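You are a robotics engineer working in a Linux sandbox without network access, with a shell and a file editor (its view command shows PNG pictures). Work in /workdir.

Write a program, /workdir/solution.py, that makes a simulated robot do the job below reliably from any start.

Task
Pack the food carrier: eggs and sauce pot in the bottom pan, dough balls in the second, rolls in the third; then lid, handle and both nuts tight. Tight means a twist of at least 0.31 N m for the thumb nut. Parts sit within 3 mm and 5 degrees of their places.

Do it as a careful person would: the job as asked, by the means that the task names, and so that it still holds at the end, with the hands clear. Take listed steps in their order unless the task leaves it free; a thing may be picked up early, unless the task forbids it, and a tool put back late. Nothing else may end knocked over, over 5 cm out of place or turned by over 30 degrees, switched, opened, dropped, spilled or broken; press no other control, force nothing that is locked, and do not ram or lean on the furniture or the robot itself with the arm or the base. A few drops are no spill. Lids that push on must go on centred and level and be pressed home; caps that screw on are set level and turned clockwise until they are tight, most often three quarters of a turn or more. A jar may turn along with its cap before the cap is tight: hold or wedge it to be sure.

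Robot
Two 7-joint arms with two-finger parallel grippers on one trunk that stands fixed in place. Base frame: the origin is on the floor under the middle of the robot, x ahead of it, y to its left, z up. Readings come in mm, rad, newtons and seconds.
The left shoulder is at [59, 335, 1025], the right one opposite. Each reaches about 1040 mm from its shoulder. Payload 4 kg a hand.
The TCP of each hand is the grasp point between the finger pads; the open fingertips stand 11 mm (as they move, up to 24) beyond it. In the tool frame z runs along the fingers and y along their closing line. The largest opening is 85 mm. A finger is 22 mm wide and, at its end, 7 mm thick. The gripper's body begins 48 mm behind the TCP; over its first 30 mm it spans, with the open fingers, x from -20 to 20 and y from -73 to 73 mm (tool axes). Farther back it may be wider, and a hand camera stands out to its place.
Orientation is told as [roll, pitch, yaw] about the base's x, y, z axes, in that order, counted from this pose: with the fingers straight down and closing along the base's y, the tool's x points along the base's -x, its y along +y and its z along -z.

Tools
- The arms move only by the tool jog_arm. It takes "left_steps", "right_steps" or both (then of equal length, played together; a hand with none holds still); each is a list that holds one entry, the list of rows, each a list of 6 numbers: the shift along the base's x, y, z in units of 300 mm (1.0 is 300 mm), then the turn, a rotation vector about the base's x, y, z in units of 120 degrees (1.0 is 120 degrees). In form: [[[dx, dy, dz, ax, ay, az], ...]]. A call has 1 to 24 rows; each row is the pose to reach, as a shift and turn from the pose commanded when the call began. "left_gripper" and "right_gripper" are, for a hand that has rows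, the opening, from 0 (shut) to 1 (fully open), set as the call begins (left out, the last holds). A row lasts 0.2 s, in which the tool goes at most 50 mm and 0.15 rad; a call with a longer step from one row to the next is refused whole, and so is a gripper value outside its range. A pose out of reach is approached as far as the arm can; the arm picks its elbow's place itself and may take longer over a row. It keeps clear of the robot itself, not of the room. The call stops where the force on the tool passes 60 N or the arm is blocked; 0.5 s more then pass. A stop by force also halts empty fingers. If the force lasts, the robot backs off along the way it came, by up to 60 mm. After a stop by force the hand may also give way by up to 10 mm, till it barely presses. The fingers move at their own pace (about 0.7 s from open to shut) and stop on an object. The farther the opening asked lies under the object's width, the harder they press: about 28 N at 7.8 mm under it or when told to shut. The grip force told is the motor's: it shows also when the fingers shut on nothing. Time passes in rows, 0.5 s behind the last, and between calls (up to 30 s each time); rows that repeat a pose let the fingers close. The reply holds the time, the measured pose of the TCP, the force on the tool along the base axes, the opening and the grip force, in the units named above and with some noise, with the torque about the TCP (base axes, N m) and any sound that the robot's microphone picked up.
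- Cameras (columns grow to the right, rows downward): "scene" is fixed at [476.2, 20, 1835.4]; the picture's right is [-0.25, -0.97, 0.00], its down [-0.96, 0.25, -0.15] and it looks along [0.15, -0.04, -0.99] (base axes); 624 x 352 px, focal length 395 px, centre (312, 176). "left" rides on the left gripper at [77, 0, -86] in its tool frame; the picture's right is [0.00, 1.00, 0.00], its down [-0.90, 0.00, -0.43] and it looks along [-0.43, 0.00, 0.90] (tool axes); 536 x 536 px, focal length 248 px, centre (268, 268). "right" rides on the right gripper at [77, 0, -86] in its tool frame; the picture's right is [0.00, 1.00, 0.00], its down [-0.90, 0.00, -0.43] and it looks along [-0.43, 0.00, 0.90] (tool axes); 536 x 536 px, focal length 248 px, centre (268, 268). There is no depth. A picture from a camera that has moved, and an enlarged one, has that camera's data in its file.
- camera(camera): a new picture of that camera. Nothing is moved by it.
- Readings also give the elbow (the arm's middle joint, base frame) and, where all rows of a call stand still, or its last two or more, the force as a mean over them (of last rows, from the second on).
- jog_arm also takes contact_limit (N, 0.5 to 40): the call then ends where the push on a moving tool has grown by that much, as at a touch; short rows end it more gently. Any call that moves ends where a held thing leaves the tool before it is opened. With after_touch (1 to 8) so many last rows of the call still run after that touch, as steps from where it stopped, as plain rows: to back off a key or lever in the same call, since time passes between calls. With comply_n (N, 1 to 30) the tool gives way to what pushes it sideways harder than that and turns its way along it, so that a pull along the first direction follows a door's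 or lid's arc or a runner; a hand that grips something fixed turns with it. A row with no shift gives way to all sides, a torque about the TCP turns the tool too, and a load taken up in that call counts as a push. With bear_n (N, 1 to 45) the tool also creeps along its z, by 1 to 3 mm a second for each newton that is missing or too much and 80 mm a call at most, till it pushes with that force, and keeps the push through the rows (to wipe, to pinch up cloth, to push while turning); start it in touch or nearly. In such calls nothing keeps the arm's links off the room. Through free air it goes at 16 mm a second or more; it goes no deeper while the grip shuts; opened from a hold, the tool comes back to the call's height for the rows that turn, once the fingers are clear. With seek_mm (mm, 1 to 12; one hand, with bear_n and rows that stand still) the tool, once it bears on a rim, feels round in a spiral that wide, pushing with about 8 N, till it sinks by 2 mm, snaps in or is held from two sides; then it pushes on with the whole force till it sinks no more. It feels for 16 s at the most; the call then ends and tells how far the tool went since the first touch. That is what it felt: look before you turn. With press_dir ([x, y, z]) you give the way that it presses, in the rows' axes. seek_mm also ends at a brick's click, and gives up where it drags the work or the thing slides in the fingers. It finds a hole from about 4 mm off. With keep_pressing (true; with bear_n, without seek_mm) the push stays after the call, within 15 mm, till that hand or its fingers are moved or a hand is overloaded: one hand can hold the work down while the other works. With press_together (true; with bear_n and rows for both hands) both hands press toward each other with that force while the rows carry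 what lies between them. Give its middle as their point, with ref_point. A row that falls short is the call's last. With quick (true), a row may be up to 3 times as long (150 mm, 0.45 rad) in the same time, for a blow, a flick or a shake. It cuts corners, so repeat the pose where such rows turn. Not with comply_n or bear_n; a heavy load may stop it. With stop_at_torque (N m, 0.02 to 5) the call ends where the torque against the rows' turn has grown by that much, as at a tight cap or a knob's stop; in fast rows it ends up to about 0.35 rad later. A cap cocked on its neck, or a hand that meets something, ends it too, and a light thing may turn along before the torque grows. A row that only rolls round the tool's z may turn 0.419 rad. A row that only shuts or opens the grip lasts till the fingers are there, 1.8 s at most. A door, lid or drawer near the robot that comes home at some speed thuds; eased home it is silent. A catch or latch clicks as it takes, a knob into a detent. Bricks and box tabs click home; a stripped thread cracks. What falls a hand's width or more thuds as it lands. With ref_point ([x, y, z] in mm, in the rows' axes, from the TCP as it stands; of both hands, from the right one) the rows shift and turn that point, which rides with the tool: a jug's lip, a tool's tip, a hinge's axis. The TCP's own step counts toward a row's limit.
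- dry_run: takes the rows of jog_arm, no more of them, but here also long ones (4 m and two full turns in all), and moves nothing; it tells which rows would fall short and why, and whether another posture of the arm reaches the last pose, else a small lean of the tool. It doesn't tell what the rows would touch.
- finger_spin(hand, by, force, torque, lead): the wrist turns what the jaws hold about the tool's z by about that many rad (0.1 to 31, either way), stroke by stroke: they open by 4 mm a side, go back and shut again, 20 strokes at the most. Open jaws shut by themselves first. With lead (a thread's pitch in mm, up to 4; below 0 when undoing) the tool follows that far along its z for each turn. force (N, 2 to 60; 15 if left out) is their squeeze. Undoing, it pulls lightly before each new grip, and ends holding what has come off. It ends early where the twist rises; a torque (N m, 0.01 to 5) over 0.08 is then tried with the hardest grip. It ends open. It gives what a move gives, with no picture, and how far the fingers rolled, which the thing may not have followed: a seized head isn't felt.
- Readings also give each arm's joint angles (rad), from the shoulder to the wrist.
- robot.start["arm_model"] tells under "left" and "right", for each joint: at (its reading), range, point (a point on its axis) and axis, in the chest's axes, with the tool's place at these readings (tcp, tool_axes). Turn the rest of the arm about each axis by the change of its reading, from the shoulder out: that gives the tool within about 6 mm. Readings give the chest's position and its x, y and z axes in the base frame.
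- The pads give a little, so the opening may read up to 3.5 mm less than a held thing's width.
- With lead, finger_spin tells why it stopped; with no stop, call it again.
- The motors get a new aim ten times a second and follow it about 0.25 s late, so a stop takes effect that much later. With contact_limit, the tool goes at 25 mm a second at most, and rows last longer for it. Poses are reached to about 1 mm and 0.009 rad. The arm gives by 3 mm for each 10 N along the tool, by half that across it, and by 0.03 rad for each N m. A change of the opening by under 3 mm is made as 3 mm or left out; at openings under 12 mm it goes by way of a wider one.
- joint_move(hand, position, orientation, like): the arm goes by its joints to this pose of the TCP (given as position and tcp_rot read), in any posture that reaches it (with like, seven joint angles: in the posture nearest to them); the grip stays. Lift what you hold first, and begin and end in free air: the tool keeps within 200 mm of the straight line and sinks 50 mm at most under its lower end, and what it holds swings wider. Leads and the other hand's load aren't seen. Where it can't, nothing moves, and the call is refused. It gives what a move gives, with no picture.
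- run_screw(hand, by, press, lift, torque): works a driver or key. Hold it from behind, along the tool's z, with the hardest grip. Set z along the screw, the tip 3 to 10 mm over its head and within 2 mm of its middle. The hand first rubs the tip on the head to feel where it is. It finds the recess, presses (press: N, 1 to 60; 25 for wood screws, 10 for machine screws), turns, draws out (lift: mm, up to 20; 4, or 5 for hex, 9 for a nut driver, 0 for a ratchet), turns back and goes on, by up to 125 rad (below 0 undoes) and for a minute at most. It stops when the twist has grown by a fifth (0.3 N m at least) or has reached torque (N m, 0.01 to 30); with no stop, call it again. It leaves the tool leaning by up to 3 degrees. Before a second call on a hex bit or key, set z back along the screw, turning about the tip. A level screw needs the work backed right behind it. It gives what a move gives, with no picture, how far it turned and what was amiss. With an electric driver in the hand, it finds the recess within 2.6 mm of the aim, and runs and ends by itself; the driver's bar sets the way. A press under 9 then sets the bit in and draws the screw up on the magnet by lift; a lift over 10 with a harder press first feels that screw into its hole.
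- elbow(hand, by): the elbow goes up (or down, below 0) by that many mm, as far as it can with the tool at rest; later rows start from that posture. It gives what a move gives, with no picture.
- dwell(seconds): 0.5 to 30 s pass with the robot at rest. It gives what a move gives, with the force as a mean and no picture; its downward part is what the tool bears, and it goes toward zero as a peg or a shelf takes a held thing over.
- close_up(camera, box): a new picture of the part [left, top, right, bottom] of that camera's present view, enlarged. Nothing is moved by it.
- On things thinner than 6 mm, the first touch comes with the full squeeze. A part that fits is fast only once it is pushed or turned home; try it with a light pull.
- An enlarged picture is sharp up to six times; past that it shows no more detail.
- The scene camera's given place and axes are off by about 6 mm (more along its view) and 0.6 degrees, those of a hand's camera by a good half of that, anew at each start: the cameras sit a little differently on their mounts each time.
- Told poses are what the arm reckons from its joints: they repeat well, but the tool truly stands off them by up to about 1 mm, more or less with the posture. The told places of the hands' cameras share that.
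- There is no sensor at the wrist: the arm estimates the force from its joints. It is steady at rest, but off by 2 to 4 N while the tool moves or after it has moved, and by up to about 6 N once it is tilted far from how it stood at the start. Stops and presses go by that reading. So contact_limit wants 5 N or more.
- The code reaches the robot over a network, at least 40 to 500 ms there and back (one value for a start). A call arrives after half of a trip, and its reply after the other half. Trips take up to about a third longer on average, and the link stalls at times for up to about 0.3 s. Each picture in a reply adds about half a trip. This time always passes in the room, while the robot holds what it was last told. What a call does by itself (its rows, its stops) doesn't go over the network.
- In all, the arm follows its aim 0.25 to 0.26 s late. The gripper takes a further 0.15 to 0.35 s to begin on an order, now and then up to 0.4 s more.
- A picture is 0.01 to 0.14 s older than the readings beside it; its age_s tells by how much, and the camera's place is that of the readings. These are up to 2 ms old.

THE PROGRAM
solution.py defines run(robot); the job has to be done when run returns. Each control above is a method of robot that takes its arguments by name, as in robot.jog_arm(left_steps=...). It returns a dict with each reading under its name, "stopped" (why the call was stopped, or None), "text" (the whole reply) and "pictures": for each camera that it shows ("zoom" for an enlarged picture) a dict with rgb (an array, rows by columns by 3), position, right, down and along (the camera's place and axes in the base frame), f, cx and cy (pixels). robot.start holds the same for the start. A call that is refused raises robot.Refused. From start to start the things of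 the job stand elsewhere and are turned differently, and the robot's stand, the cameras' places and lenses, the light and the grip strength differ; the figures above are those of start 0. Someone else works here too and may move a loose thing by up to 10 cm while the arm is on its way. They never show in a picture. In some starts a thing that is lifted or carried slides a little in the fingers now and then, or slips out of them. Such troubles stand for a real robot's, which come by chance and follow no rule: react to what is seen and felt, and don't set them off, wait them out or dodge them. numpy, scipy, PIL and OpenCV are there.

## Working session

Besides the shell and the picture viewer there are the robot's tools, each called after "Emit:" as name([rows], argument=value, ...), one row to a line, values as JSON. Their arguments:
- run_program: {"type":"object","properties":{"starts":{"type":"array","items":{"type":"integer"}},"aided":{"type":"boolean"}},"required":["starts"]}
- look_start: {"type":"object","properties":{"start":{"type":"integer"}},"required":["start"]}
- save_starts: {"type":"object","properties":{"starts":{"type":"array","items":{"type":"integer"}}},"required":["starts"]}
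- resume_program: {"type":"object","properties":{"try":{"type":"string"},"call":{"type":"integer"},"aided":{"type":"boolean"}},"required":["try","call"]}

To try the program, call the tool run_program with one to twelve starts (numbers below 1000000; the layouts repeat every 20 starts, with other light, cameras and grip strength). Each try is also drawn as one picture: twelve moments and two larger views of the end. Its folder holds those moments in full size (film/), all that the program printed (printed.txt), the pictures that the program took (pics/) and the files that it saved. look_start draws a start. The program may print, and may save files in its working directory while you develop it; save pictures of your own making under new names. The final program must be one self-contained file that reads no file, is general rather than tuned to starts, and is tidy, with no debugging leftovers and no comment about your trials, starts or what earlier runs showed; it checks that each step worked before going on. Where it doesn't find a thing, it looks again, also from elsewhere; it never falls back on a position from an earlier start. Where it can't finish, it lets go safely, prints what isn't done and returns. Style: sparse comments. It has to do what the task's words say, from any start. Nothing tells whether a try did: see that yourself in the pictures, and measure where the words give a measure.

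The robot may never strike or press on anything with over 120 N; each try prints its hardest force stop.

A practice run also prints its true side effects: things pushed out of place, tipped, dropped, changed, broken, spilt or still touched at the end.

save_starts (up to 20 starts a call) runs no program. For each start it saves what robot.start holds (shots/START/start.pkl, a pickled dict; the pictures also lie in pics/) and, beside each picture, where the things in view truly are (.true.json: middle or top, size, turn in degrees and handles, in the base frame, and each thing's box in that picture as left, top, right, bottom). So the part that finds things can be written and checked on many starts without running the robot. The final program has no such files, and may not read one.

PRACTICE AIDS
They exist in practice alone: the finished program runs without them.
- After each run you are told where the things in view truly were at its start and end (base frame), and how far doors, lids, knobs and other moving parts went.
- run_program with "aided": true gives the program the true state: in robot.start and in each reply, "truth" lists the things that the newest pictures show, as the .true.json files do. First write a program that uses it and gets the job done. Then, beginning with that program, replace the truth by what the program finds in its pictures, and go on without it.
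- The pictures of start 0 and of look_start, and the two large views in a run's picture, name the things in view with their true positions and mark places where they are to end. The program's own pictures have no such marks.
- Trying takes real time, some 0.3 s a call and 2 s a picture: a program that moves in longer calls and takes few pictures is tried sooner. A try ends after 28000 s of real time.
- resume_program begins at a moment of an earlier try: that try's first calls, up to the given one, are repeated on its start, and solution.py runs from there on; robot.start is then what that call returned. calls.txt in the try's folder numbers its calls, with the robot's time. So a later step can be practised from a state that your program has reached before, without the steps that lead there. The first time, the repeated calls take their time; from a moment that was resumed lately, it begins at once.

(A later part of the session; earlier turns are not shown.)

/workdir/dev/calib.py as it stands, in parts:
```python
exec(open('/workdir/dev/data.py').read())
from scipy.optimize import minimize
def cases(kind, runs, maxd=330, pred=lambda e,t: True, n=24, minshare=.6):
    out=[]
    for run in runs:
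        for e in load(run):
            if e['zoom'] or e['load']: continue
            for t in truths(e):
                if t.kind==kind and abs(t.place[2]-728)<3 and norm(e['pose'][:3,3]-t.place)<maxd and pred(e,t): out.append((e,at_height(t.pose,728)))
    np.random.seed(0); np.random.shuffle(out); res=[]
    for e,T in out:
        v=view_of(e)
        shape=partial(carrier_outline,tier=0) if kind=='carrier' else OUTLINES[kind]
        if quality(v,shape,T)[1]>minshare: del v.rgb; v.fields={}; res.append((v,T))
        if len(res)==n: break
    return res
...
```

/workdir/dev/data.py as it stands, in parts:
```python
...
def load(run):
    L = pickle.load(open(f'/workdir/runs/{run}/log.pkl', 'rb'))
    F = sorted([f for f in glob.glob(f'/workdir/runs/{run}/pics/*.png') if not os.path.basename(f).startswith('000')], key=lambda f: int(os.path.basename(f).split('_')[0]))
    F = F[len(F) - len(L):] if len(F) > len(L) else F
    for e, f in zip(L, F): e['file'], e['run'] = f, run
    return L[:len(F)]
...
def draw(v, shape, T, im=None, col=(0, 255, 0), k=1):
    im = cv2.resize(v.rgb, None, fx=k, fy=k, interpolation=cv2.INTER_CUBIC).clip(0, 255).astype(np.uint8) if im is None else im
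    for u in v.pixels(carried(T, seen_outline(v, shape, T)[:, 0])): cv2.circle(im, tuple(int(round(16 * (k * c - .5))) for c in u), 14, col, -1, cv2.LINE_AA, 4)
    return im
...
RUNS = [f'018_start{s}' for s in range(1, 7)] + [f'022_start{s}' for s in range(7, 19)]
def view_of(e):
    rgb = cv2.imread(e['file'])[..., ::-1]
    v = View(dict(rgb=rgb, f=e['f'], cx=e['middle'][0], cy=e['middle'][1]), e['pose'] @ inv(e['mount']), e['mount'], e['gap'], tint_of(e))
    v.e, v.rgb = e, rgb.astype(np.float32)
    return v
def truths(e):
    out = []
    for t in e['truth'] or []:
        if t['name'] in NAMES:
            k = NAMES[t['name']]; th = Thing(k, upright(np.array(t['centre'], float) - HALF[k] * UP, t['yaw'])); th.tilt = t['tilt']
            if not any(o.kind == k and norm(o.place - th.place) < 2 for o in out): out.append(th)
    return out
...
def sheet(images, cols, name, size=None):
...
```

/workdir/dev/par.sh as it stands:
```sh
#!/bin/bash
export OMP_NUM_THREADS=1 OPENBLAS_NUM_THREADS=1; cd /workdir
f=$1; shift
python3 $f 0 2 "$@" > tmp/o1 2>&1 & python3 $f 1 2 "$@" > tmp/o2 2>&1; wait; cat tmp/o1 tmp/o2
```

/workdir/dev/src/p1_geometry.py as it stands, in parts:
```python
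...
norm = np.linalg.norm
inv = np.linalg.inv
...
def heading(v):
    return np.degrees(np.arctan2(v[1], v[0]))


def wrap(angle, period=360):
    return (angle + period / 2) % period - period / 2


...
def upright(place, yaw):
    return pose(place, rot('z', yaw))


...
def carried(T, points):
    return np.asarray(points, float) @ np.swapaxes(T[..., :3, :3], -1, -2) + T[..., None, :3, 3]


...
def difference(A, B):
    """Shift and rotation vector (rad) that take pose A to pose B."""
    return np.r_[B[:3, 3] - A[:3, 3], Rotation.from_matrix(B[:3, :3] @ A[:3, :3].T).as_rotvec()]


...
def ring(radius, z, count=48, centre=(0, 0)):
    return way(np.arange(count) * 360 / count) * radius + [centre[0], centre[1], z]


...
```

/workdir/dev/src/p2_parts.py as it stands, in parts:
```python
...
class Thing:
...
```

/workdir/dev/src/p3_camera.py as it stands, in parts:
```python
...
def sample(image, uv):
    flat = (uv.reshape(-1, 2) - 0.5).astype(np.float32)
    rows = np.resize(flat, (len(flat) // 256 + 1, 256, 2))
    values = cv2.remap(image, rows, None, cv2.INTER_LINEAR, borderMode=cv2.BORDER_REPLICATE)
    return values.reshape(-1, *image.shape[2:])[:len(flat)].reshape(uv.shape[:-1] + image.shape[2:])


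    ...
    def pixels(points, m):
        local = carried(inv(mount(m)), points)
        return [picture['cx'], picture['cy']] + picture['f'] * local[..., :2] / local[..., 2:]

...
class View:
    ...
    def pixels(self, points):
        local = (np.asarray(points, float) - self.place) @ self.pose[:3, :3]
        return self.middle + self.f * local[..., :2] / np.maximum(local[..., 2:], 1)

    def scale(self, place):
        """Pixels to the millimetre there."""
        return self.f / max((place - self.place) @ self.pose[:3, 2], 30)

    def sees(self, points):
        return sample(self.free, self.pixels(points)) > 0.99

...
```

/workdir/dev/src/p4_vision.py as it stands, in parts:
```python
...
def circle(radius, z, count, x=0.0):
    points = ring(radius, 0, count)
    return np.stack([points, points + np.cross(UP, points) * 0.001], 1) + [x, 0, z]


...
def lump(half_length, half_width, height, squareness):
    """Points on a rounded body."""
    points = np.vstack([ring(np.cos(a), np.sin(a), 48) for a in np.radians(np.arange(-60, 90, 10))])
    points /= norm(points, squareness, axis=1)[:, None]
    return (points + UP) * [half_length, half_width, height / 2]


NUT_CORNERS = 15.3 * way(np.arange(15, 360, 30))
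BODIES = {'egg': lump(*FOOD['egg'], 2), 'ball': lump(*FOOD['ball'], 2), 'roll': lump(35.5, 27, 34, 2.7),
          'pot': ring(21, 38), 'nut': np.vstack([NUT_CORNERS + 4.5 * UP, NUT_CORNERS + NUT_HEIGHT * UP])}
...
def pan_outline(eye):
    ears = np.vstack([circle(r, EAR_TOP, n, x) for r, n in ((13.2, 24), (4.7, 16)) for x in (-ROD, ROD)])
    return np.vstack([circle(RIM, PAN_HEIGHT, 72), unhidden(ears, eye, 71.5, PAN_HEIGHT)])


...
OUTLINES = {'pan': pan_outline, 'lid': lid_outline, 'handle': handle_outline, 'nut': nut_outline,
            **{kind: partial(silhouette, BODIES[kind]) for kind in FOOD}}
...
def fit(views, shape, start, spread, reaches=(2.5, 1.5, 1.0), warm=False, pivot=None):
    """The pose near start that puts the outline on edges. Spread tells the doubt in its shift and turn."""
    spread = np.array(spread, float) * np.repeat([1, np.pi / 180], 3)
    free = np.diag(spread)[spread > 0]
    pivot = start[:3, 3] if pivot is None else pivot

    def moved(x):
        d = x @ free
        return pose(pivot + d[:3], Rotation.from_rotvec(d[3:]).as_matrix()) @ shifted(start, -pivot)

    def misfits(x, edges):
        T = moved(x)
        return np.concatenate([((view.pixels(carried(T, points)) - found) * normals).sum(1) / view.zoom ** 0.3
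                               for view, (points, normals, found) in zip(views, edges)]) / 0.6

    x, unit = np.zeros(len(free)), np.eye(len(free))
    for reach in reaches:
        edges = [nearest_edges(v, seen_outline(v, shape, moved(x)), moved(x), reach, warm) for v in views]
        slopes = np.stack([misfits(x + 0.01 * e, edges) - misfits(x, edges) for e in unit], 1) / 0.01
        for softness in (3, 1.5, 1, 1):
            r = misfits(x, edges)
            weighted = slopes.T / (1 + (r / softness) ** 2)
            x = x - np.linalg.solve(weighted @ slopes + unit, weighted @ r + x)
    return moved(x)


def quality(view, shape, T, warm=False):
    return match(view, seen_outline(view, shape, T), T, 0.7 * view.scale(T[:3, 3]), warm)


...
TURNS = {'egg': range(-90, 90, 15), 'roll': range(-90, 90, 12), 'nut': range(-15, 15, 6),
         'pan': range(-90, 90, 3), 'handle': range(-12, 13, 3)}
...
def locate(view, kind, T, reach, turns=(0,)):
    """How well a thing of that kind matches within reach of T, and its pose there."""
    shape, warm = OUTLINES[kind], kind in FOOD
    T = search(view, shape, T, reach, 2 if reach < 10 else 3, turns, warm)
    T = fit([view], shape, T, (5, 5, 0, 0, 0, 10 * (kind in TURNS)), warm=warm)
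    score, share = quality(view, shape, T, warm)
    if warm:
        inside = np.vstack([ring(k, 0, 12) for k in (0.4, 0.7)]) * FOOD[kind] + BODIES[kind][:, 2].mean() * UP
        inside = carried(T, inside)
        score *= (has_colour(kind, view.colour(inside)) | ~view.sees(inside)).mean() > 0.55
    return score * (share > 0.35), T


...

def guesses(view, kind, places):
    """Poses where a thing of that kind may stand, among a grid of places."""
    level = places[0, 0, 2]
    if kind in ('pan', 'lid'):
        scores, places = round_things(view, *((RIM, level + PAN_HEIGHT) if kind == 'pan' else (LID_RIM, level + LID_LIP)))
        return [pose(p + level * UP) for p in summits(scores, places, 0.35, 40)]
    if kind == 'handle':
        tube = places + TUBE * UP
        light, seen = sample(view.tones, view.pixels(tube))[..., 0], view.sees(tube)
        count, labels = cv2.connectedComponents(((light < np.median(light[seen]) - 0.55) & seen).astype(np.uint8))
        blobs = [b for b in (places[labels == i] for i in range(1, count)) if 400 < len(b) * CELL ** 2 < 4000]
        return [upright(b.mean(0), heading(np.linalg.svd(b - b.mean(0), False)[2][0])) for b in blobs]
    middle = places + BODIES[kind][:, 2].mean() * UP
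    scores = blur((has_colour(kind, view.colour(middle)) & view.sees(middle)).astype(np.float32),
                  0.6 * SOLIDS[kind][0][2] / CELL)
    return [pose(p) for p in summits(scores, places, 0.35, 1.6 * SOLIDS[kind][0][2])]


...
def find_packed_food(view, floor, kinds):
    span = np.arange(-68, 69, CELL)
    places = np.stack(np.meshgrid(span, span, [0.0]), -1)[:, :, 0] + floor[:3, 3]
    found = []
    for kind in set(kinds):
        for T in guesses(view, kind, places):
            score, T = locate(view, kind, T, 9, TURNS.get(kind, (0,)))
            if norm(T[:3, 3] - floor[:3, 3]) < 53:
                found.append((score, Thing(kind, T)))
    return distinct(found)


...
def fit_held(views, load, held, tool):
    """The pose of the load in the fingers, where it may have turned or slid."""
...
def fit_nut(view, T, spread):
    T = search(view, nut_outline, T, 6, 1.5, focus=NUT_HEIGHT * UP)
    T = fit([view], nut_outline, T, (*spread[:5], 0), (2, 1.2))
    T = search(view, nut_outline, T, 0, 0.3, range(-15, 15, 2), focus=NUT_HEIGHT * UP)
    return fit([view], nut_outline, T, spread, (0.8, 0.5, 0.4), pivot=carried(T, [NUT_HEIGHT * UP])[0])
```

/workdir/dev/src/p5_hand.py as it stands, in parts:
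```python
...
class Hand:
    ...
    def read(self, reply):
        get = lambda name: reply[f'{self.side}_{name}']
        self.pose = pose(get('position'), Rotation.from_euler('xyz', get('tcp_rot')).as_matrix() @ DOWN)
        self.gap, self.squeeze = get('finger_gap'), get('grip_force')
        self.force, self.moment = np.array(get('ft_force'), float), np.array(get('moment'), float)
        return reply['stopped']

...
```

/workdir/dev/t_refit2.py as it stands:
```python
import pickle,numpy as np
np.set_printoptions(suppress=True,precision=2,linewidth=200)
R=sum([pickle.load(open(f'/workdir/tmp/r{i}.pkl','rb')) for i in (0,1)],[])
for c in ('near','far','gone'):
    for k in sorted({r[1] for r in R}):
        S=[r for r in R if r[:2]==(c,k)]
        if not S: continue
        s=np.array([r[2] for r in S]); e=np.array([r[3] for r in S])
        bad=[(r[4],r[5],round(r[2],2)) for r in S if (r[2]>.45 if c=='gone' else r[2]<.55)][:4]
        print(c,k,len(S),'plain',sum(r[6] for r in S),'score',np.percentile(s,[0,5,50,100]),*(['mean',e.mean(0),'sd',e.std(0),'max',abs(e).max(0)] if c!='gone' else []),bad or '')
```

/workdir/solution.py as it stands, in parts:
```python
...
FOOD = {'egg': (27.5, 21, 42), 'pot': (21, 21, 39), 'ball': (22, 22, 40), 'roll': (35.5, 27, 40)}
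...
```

View /workdir/tmp/a.png

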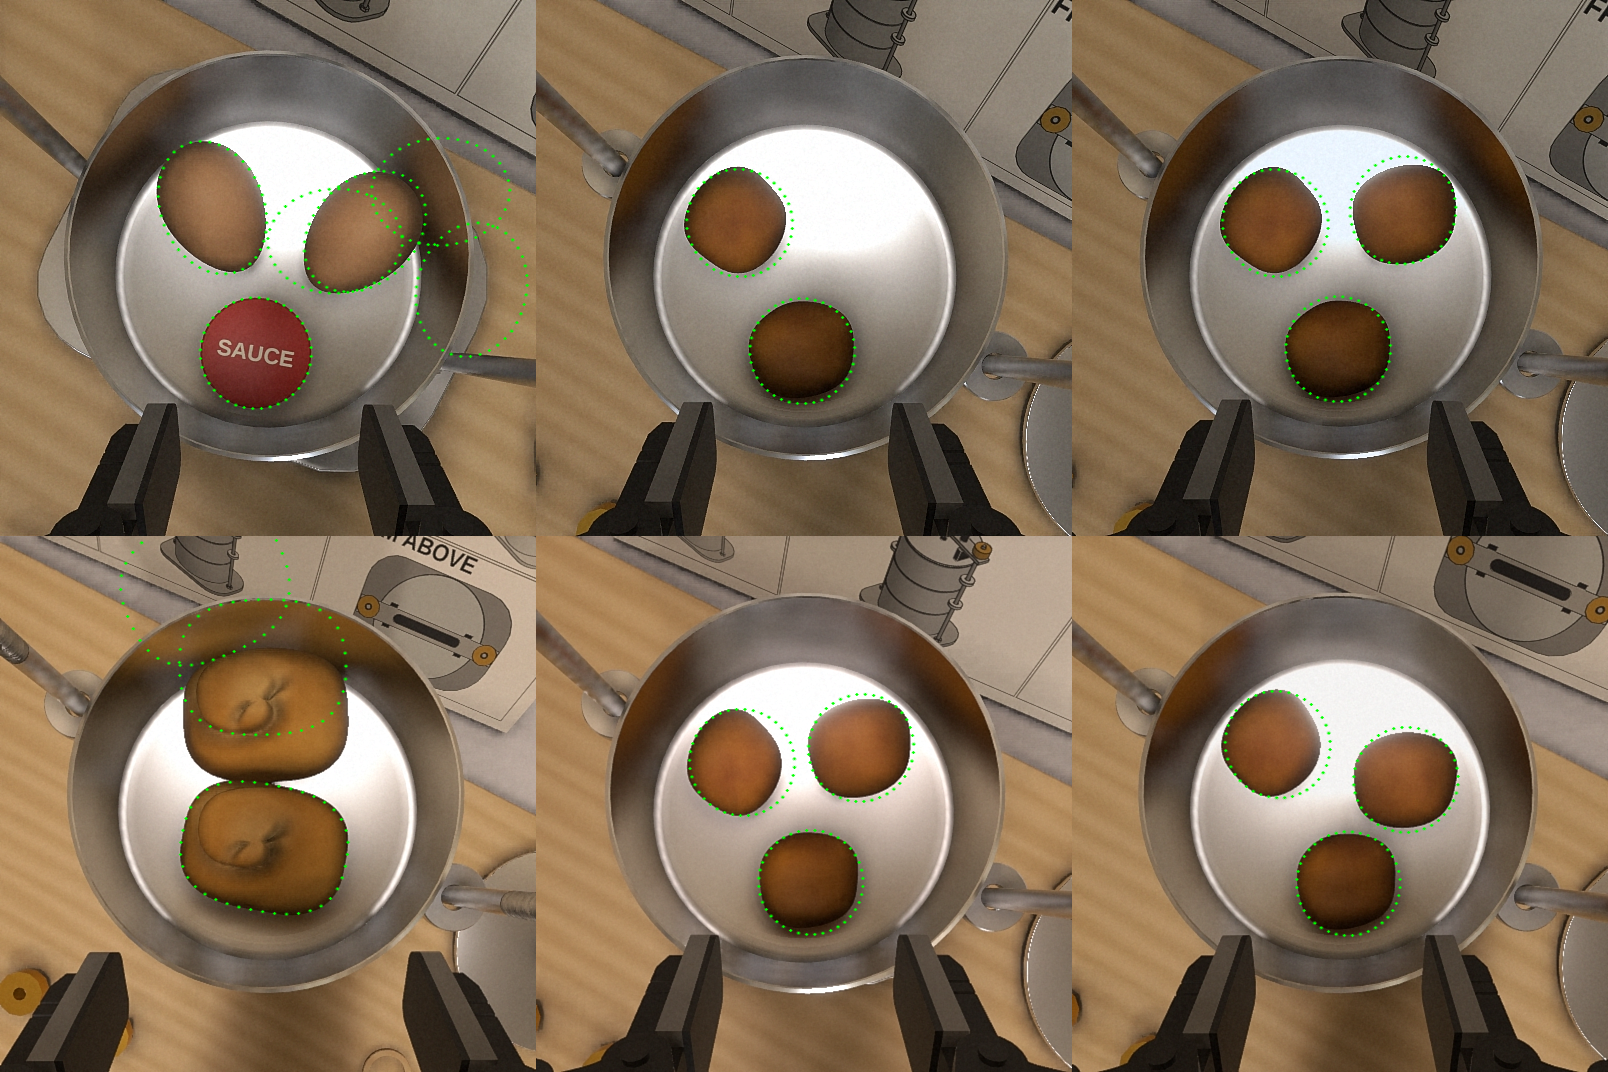

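```bash
cd /workdir; python3 - <<'E'
s=open('dev/src/p4_vision.py').read()
s=s.replace("'ball': lump(*FOOD['ball'], 2)","'ball': lump(21, 21, 35, 2)")
s=s.replace('''        return np.concatenate([((view.pixels(carried(T, points)) - found) * normals).sum(1) / view.zoom ** 0.3
                               for view, (points, normals, found) in zip(views, edges)]) / 0.6
''','''        return np.concatenate([((view.pixels(carried(T, points)) - found) * normals).sum(1) / doubt
                               for view, doubt, (points, normals, found) in zip(views, doubts, edges)])
''')
s=s.replace("    pivot = start[:3, 3] if pivot is None else pivot\n","    pivot = start[:3, 3] if pivot is None else pivot\n    doubts = [1.5 * view.scale(pivot) if warm else 0.6 * view.zoom ** 0.3 for view in views]\n")
s=s.replace("T, 0.7 * view.scale(T[:3, 3]), warm)","T, (1.3 if warm else 0.7) * view.scale(T[:3, 3]), warm)")
s=s.replace("(5, 5, 0, 0, 0, 10 * (kind in TURNS)), warm=warm)","(5, 5, 0, 0, 0, 10 * (kind in TURNS)), (4, 3, 3) if warm else (2.5, 1.5, 1), warm)")
s=s.replace('''def guesses(view, kind, places):
    """Poses where a thing of that kind may stand, among a grid of places."""''','''def guesses(view, kind, places, allowed=True):
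    """Poses where a thing of that kind may stand, among a grid of places."""''')
s=s.replace("& view.sees(middle)).astype","& view.sees(middle) & allowed).astype")
s=s.replace("for T in guesses(view, kind, places):\n            score, T = locate(view, kind, T, 9","for T in guesses(view, kind, places, norm(places - floor[:3, 3], axis=-1) < 63):\n            score, T = locate(view, kind, T, 9")
open('dev/src/p4_vision.py','w').write(s)
E
dev/par.sh dev/t_carrier.py | sed 's/carrier.* q//' ; dev/par.sh dev/t_refit.py; python3 dev/t_refit2.py | sed 's/np.float64//g' | grep -E "ball|egg|roll|pot"
cat > dev/t_held.py <<'E'
exec(open('/workdir/dev/data.py').read())
def d6(A,B): return difference(A,B)*[1,1,1,57.3,57.3,57.3]
for run in RUNS[:6][int(sys.argv[1])::int(sys.argv[2])]:
    L=load(run); last=None
    for i,e in enumerate(L):
        if 'fit_held' in e['tag'] and (not e['zoom'] or e['load']=='nut'):
            k=e['load']; V=[view_of(f) for f in (L[i-1:i+1] if k in('pan','handle') else [e])]
            held=e['tool']@inv(e['grip']); t0=time.process_time()
            T=fit_nut(V[0],held,(3,3,1,2,2,10)) if k=='nut' else fit_held(V,Thing(k,held),held,e['tool'])
            tr=min([t for t in truths(e) if t.kind==k],key=lambda t:norm(t.place-held[:3,3]),default=None)
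            if tr is None: continue
            P=upright(tr.place,heading(held[:3,0])+wrap(tr.yaw-heading(held[:3,0]),{'lid':1e-3,'nut':30}.get(k,180)))
            if last!=(k,e['tag']): print(run[-1],e['n'],k,e['tag'].split('/')[-2],'vs truth',d6(P,T),'tilt',tr.tilt,'vs held',d6(held,T),'q',[float(round(quality(v,OUTLINES[k],T)[0],2)) for v in V])
            last=k,e['tag']
E
dev/par.sh dev/t_held.py
```

```text
018_start1  0.53 p0.2 e0.3 p0.1 e0.5 e0.9 p0.4 b0.8 b1.1 b1.5 b1.0 b1.6 b1.9 r0.6
018_start3  1.00 p0.6 e0.5 p0.7
018_start5  0.47 p0.9 e1.3 p1.1 e1.4 e1.3 p1.1 b0.7 b0.6 b1.7 b0.6 b1.9 b0.9 r1.3 r1.1 r1.6
018_start2  0.56 p1.1 e1.1 p1.1 e0.5 e1.4 p1.0 b0.9 b0.9 b0.9 b1.0 b0.9 b1.3 r0.7 r0.4 r0.4
  low 424 measure_carrier 4 0.58 [-0.55  0.78  0.   -0.11]
018_start4  0.39 p1.5 e1.6 p1.3 e1.4 e1.7 p1.2 b0.5 b0.4 b1.1 b0.5 b0.9 b0.7 r0.9 r2.2 r1.1
018_start6  0.62 p0.9 e2.2 p1.3 e2.0 e1.5 p1.0 b1.1 b1.1 b0.5 b1.1 b0.4 b0.6 r0.9 r0.9 r0.8
near ball 32 plain 32 score [0.94 0.96 0.97 0.99] mean [ 0.43  0.18 -0.  ] sd [0.44 0.46 0.  ] max [1.42 1.13 0.  ] 
near egg 22 plain 22 score [0.9  0.9  0.94 0.97] mean [-0.02  1.68 -1.66] sd [0.2  0.51 0.99] max [0.43 2.56 3.47] 
near pot 12 plain 12 score [1. 1. 1. 1.] mean [ 0.77 -0.36 -0.  ] sd [0.29 0.27 0.  ] max [1.29 0.75 0.  ] 
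near roll 20 plain 20 score [0.91 0.94 0.95 0.97] mean [-0.09 -0.76 -0.41] sd [0.45 0.41 0.85] max [0.98 1.57 1.52] 
far ball 199 plain 199 score [0.5  0.7  0.92 0.98] mean [-0.86 -0.79 -0.  ] sd [1.31 1.38 0.  ] max [4.7  4.07 0.  ] [('022_start15', 33, (0.5)), ('022_start15', 35, (0.5)), ('022_start16', 35, (0.51)), ('022_start18', 35, (0.55))]
far egg 87 plain 87 score [0.63 0.79 0.92 0.97] mean [ 0.18  0.91 -2.84] sd [1.04 1.13 3.21] max [2.17 4.29 9.53] 
far pot 36 plain 36 score [1. 1. 1. 1.] mean [ 0.41 -0.06 -0.  ] sd [0.94 0.93 0.  ] max [2.39 2.73 0.  ] 
far roll 107 plain 107 score [0.63 0.82 0.92 0.98] mean [ 0.68 -1.39  0.29] sd [1.18 0.75 1.77] max [4.92 3.34 4.32] 
gone ball 52 plain 52 score [0. 0. 0. 0.] 
gone egg 37 plain 37 score [0. 0. 0. 0.] 
gone pot 5 plain 5 score [0. 0. 0. 0.] 
gone roll 13 plain 13 score [0.   0.   0.   0.96] [('018_start1', 216, (0.96)), ('018_start1', 218, (0.54))]
1 79 pan line_up vs truth [-3.79 -0.6   2.42 -0.44  2.36 -1.69] tilt 1 vs held [-1.84  1.3   2.38 -0.42  2.69  0.3 ] q [0.9, 0.79]
1 97 pan thread_on vs truth [-0.78 -0.06 -0.24  0.61  0.1  -1.1 ] tilt 0 vs held [-0.63 -0.06  0.01  0.4   0.04 -0.84] q [0.93, 0.86]
1 176 pan line_up vs truth [-5.25 -1.76  4.95 -1.46  3.8  -1.41] tilt 1 vs held [-3.15  0.81  5.95 -1.35  4.04 -0.46] q [0.88, 0.83]
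1 194 pan thread_on vs truth [-0.63 -0.05 -0.73  0.3  -0.52 -0.83] tilt 1 vs held [-0.25  0.66 -0.14  0.63 -0.39 -0.42] q [0.9, 0.87]
5 82 pan line_up vs truth [-3.65 -1.37  3.24 -1.67  2.09 -1.74] tilt 1 vs held [-1.89  0.67  4.04 -1.85  2.35 -0.46] q [0.86, 0.82]
5 100 pan thread_on vs truth [ 0.06  0.8  -1.09  0.52 -0.56 -0.67] tilt 1 vs held [ 0.56  0.43 -1.09  0.51 -0.55 -0.8 ] q [0.91, 0.84]
5 180 pan line_up vs truth [-0.74  0.14 -0.56  0.1  -0.3  -0.55] tilt 1 vs held [ 1.21  2.27  0.19  0.29 -0.21  0.48] q [0.89, 0.86]
5 198 pan thread_on vs truth [-0.21  0.25 -0.62  0.21 -0.09 -0.54] tilt 1 vs held [-0.11  0.85  0.48  0.06 -0.43 -0.73] q [0.91, 0.85]
5 258 lid line_up vs truth [-0.   -0.47  0.66 -0.32 -0.25 -0.01] tilt 0 vs held [ 0.01 -0.22 -0.98 -0.16 -0.34 -0.01] q [0.77]
5 286 handle line_up vs truth [-0.2  -0.5  -1.65  0.83  1.2   0.05] tilt 2 vs held [ 0.47 -0.47 -2.13  0.49  1.19  0.14] q [0.82, 0.75]
5 294 handle thread_on vs truth [-0.74 -0.06 -2.43  0.34  1.34  0.08] tilt 1 vs held [ 0.24 -0.61 -1.83  0.41  1.43  0.15] q [0.77, 0.71]
5 316 nut line_up vs truth [ 1.88  0.77 -1.11 -0.82 -1.54 14.67] tilt 4 vs held [-2.02 -1.08 -5.19 -0.45 -1.56  7.36] q [0.93]
2 77 pan line_up vs truth [-0.09  0.71  0.31  0.66 -0.35 -0.6 ] tilt 1 vs held [ 2.27  2.72  0.16  0.7  -0.74 -1.45] q [0.91, 0.86]
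2 95 pan thread_on vs truth [ 0.06  0.99  0.11  0.9  -1.52 -1.  ] tilt 1 vs held [ 0.65  1.36  0.61  0.96 -1.41 -0.93] q [0.91, 0.84]
2 174 pan line_up vs truth [-0.82  0.71  1.    0.28  0.16 -0.46] tilt 0 vs held [ 1.24  2.37  1.42  0.18  0.13 -0.31] q [0.89, 0.83]
2 192 pan thread_on vs truth [-0.61  0.47  0.18  0.5  -0.61 -0.79] tilt 1 vs held [-0.21  1.03  0.68  0.56 -0.45 -0.46] q [0.91, 0.84]
2 251 lid line_up vs truth [-0.17  0.54 -0.51  0.19  0.41  0.01] tilt 1 vs held [-0.42 -0.27 -0.56 -0.27  0.06  0.01] q [0.76]
2 286 handle line_up vs truth [-0.52  0.49 -0.44  0.1   0.32  0.58] tilt 1 vs held [ 0.22 -0.    0.16  0.05  0.41  0.66] q [0.77, 0.76]
2 304 handle thread_on vs truth [-1.17  0.92  0.25 -0.52  1.14  0.93] tilt 1 vs held [-1.91  0.71  0.68 -0.57  1.01  1.03] q [0.77, 0.75]
2 326 nut line_up vs truth [ 0.45  1.15 -1.52 -0.68 -1.03 14.85] tilt 0 vs held [ 1.04  0.4  -1.24 -0.72 -0.84 13.76] q [0.95]
4 81 pan line_up vs truth [-4.73 -2.44  5.88 -1.    4.54 -1.73] tilt 1 vs held [-3.93  0.49  6.56 -1.    4.78  0.48] q [0.9, 0.8]
4 99 pan thread_on vs truth [-0.68 -1.11  0.27  0.41 -0.94 -0.74] tilt 1 vs held [-0.32 -0.81  0.63  0.45 -0.74 -0.82] q [0.9, 0.85]
4 179 pan line_up vs truth [-5.36 -1.43  5.23 -0.6   3.92 -1.41] tilt 0 vs held [-3.18  0.6   6.87 -1.04  3.93  0.3 ] q [0.86, 0.84]
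4 197 pan thread_on vs truth [-0.07 -0.14  0.03  0.77 -0.74 -0.44] tilt 1 vs held [-0.65 -0.5   0.84  0.8  -0.85 -0.56] q [0.89, 0.81]
4 258 lid line_up vs truth [ 0.6   0.28 -0.5   0.09 -1.05  0.01] tilt 0 vs held [ 0.04  0.18 -0.38  0.23 -0.77  0.01] q [0.78]
4 290 handle line_up vs truth [-1.25 -1.3  -1.52  0.08  1.51  0.35] tilt 2 vs held [-0.27 -1.49 -0.48  0.13  1.26  0.17] q [0.82, 0.76]
4 308 handle thread_on vs truth [-1.17 -1.56 -2.07  0.04  1.29  0.26] tilt 2 vs held [-1.18 -1.89 -0.89  0.22  1.26  0.11] q [0.71, 0.69]
4 330 nut line_up vs truth [  0.02  -0.91  -2.21   1.11  -0.02 -14.7 ] tilt 1 vs held [  0.64   0.26  -1.44   0.96   0.15 -14.87] q [0.95]
6 81 pan line_up vs truth [-4.23 -1.65  4.94 -1.53  3.61 -1.92] tilt 0 vs held [-2.41  0.71  5.67 -1.66  3.33 -0.64] q [0.88, 0.81]
6 99 pan thread_on vs truth [ 0.4   0.15 -0.49 -0.16 -0.84 -1.22] tilt 1 vs held [ 0.51  0.19  0.24  0.06 -1.   -0.98] q [0.92, 0.85]
6 193 pan line_up vs truth [-3.5  -0.62  4.99 -0.93  4.39 -1.24] tilt 1 vs held [-3.05  1.53  5.68 -0.73  4.23 -0.54] q [0.85, 0.81]
6 211 pan thread_on vs truth [ 0.08  0.78  0.07  0.19 -0.45 -1.39] tilt 1 vs held [ 0.43  0.55 -0.03  0.28 -0.41 -1.02] q [0.92, 0.86]
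6 270 lid line_up vs truth [ 0.31 -0.48  0.18  0.35 -0.38 -0.01] tilt 0 vs held [-0.12 -0.42 -0.6   0.4  -0.14 -0.01] q [0.79]
6 306 handle line_up vs truth [ 0.8  -0.14 -1.72  0.76  0.46  0.36] tilt 1 vs held [ 1.02 -0.94 -1.43  0.72  0.72  0.3 ] q [0.77, 0.71]
6 319 handle thread_on vs truth [ 1.04  0.43 -2.49  0.7   0.63 -0.16] tilt 1 vs held [ 0.99 -0.17 -1.28  0.6   0.73  0.14] q [0.78, 0.71]
6 341 nut line_up vs truth [ 1.81  0.32 -2.01 -0.52 -0.05 15.56] tilt 0 vs held [ 1.08  0.55 -1.59 -0.26 -0.01 14.7 ] q [0.94]
```

```bash
cd /workdir; cat > tmp/a.py <<'E'
exec(open('/workdir/dev/data.py').read())
ims=[]
for run,n in (('018_start4',81),('018_start6',193),('018_start2',77)):
    L=load(run); i=[i for i,e in enumerate(L) if e['n']==n][0]; e=L[i]
    V=[view_of(f) for f in L[i-1:i+1]]; held=e['tool']@inv(e['grip'])
    T=fit(V,pan_outline,held,(3,3,1,.3,.3,2),(4,3,2,1.5,1,.7))
    sh=lambda eye: np.vstack([pan_outline(eye),circle(64,4,60),circle(68.5,8,60)])
    ims+=[draw(V[1],sh,T,k=2)[250:1000,450:1072]]
    print(difference(held,T)*[1,1,1,57,57,57])
sheet(ims,3,'a.png')
E
python3 tmp/a.py
```

```text
[ 0.94  1.98  0.78  0.51 -0.16  1.47]
[ 1.06  2.5   0.85  0.08 -0.24  0.17]
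[ 2.11  2.67  0.22  0.63 -0.47 -1.42]
```

View /workdir/tmp/a.png

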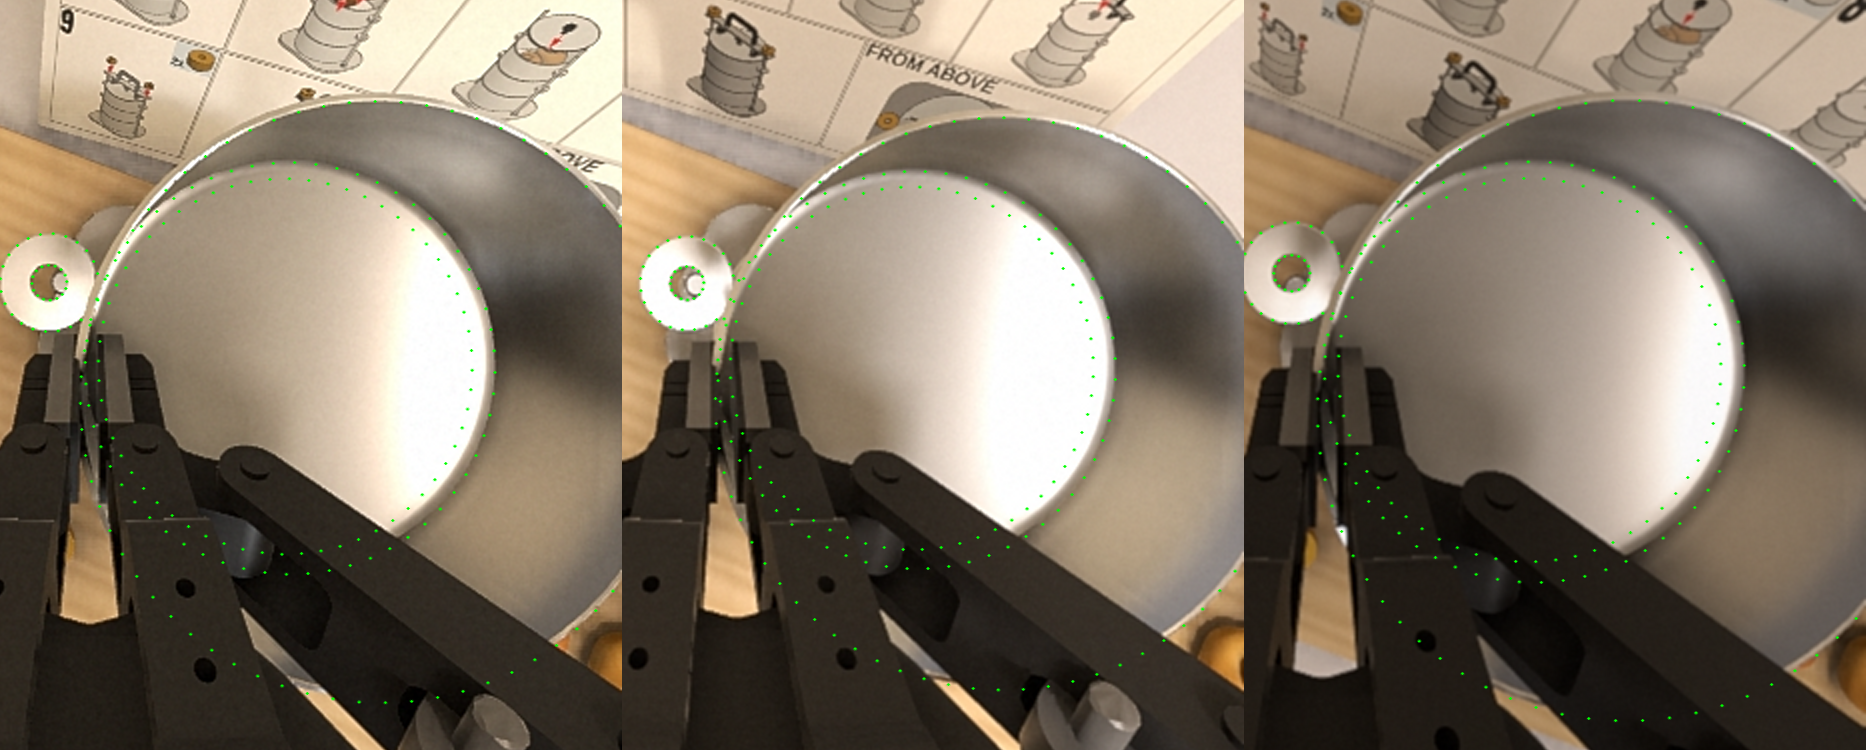

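```bash
cd /workdir; cat > tmp/a.py <<'E'
exec(open('/workdir/dev/calib.py').read())
def profile(C,kind,z,rs,x=0):
    out=[]
    for v,T0 in C:
        T=fit([v],OUTLINES[kind],T0,(5,5,0,0,0,5))
        P=[]
        for r in rs:
            a,b=[carried(T,ring(r+d,z,120,(x,0))) for d in (-.25,.25)]
            ok=v.sees(a)
            P.append(np.mean(norm((sample(v.tones,v.pixels(a))-sample(v.tones,v.pixels(b)))*CONTRAST,axis=1)[ok]))
        out.append(P)
    return np.mean(out,0)
C=cases('pan',RUNS,215,lambda e,t: norm((e['pose'][:3,3]-t.place)[:2])<40,n=12); print(len(C))
rs=np.arange(66,73.1,.25); print('rim',*[f'{r}:{p*100:.0f}' for r,p in zip(rs,profile(C,'pan',58,rs))])
for z in (4,7):
    rs=np.arange(62,72.1,.5); print('floor',z,*[f'{r}:{p*100:.0f}' for r,p in zip(rs,profile(C,'pan',z,rs))])
ims=[]
for run,n in (('018_start4',80),('018_start6',192),('018_start2',76)):
    L=load(run); i=[i for i,e in enumerate(L) if e['n']==n][0]; e=L[i]
    V=[view_of(f) for f in L[i:i+2]]; held=e['tool']@inv(e['grip'])
    T=fit(V,pan_outline,held,(3,3,1,.3,.3,2),(4,3,2,1.5,1,.7))
    sh=lambda eye: np.vstack([pan_outline(eye),circle(68.8,58,160),circle(70.8,58,160)])
    ims+=[draw(V[0],sh,T)]
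sheet(ims,3,'a.png',640)
E
python3 tmp/a.py
```

```text
Traceback (most recent call last):
  File "/workdir/tmp/a.py", line 1, in <module>
    exec(open('/workdir/dev/calib.py').read())
    ~~~~^^^^^^^^^^^^^^^^^^^^^^^^^^^^^^^^^^^^^^
  File "<string>", line 17, in <module>
NameError: name 'ON_LEVEL' is not defined
```

View /workdir/tmp/a.png

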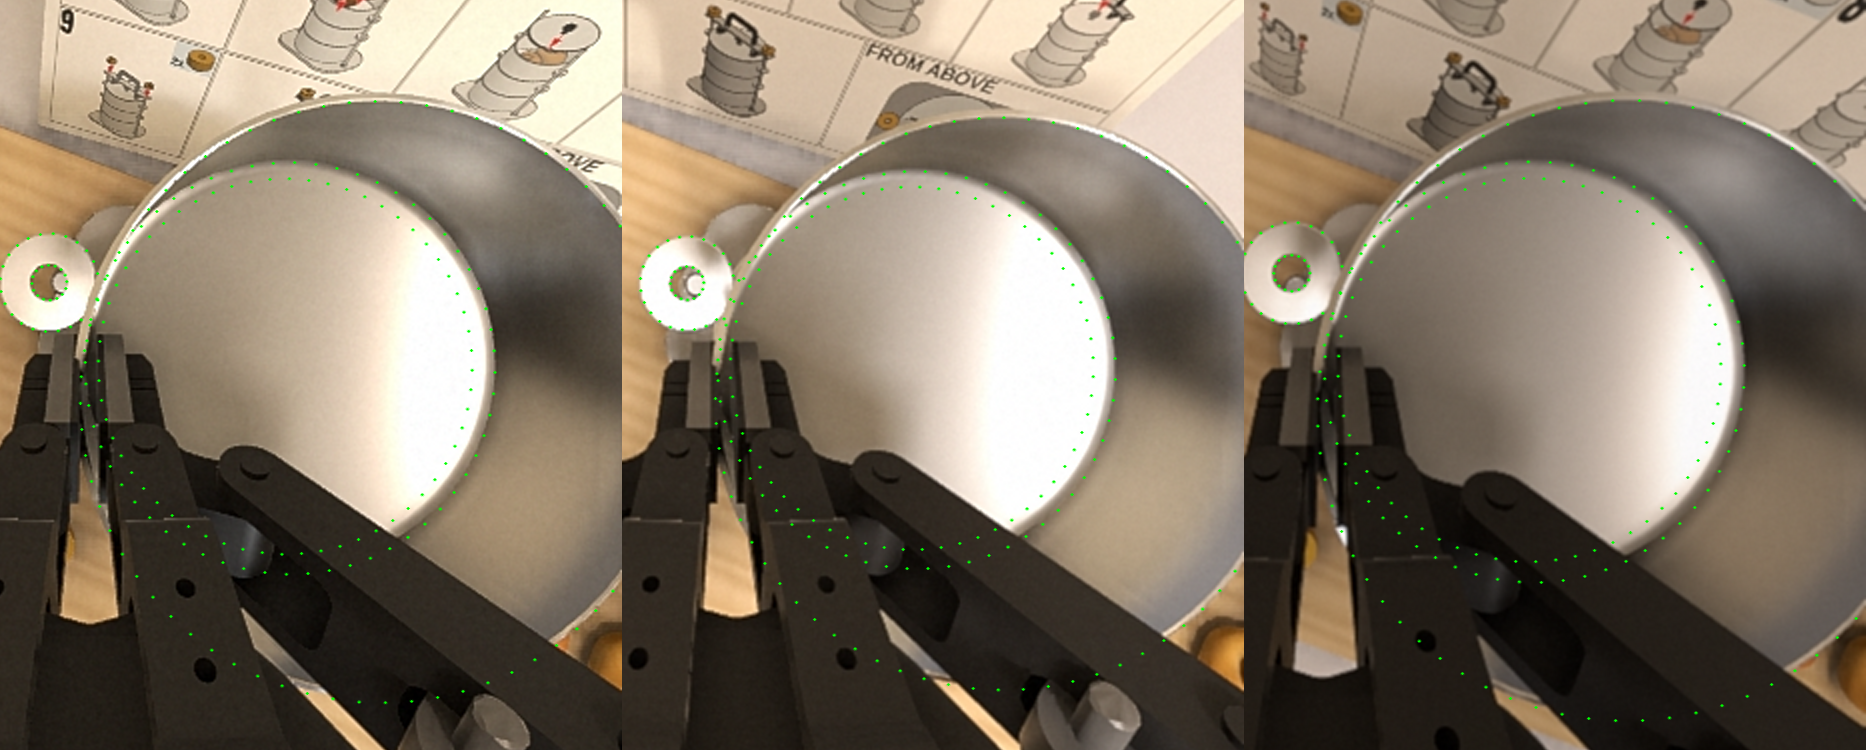

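```bash
cd /workdir; sed -i 's/^from scipy.optimize import minimize/ON_LEVEL=(5,5,0,0,0,10)/; s/partial(carrier_outline,tier=0)/partial(carrier_outline,0)/' dev/calib.py; python3 tmp/a.py
```

```text
12
rim 66.0:1 66.25:1 66.5:1 66.75:2 67.0:2 67.25:2 67.5:3 67.75:4 68.0:6 68.25:7 68.5:8 68.75:9 69.0:9 69.25:10 69.5:12 69.75:14 70.0:15 70.25:15 70.5:14 70.75:12 71.0:9 71.25:6 71.5:4 71.75:3 72.0:3 72.25:2 72.5:2 72.75:2 73.0:2
floor 4 62.0:1 62.5:1 63.0:1 63.5:1 64.0:1 64.5:2 65.0:3 65.5:4 66.0:6 66.5:7 67.0:7 67.5:7 68.0:8 68.5:8 69.0:8 69.5:7 70.0:5 70.5:4 71.0:3 71.5:3 72.0:2
floor 7 62.0:1 62.5:1 63.0:1 63.5:2 64.0:3 64.5:5 65.0:7 65.5:8 66.0:8 66.5:7 67.0:7 67.5:8 68.0:8 68.5:7 69.0:5 69.5:4 70.0:2 70.5:2 71.0:2 71.5:2 72.0:2
```

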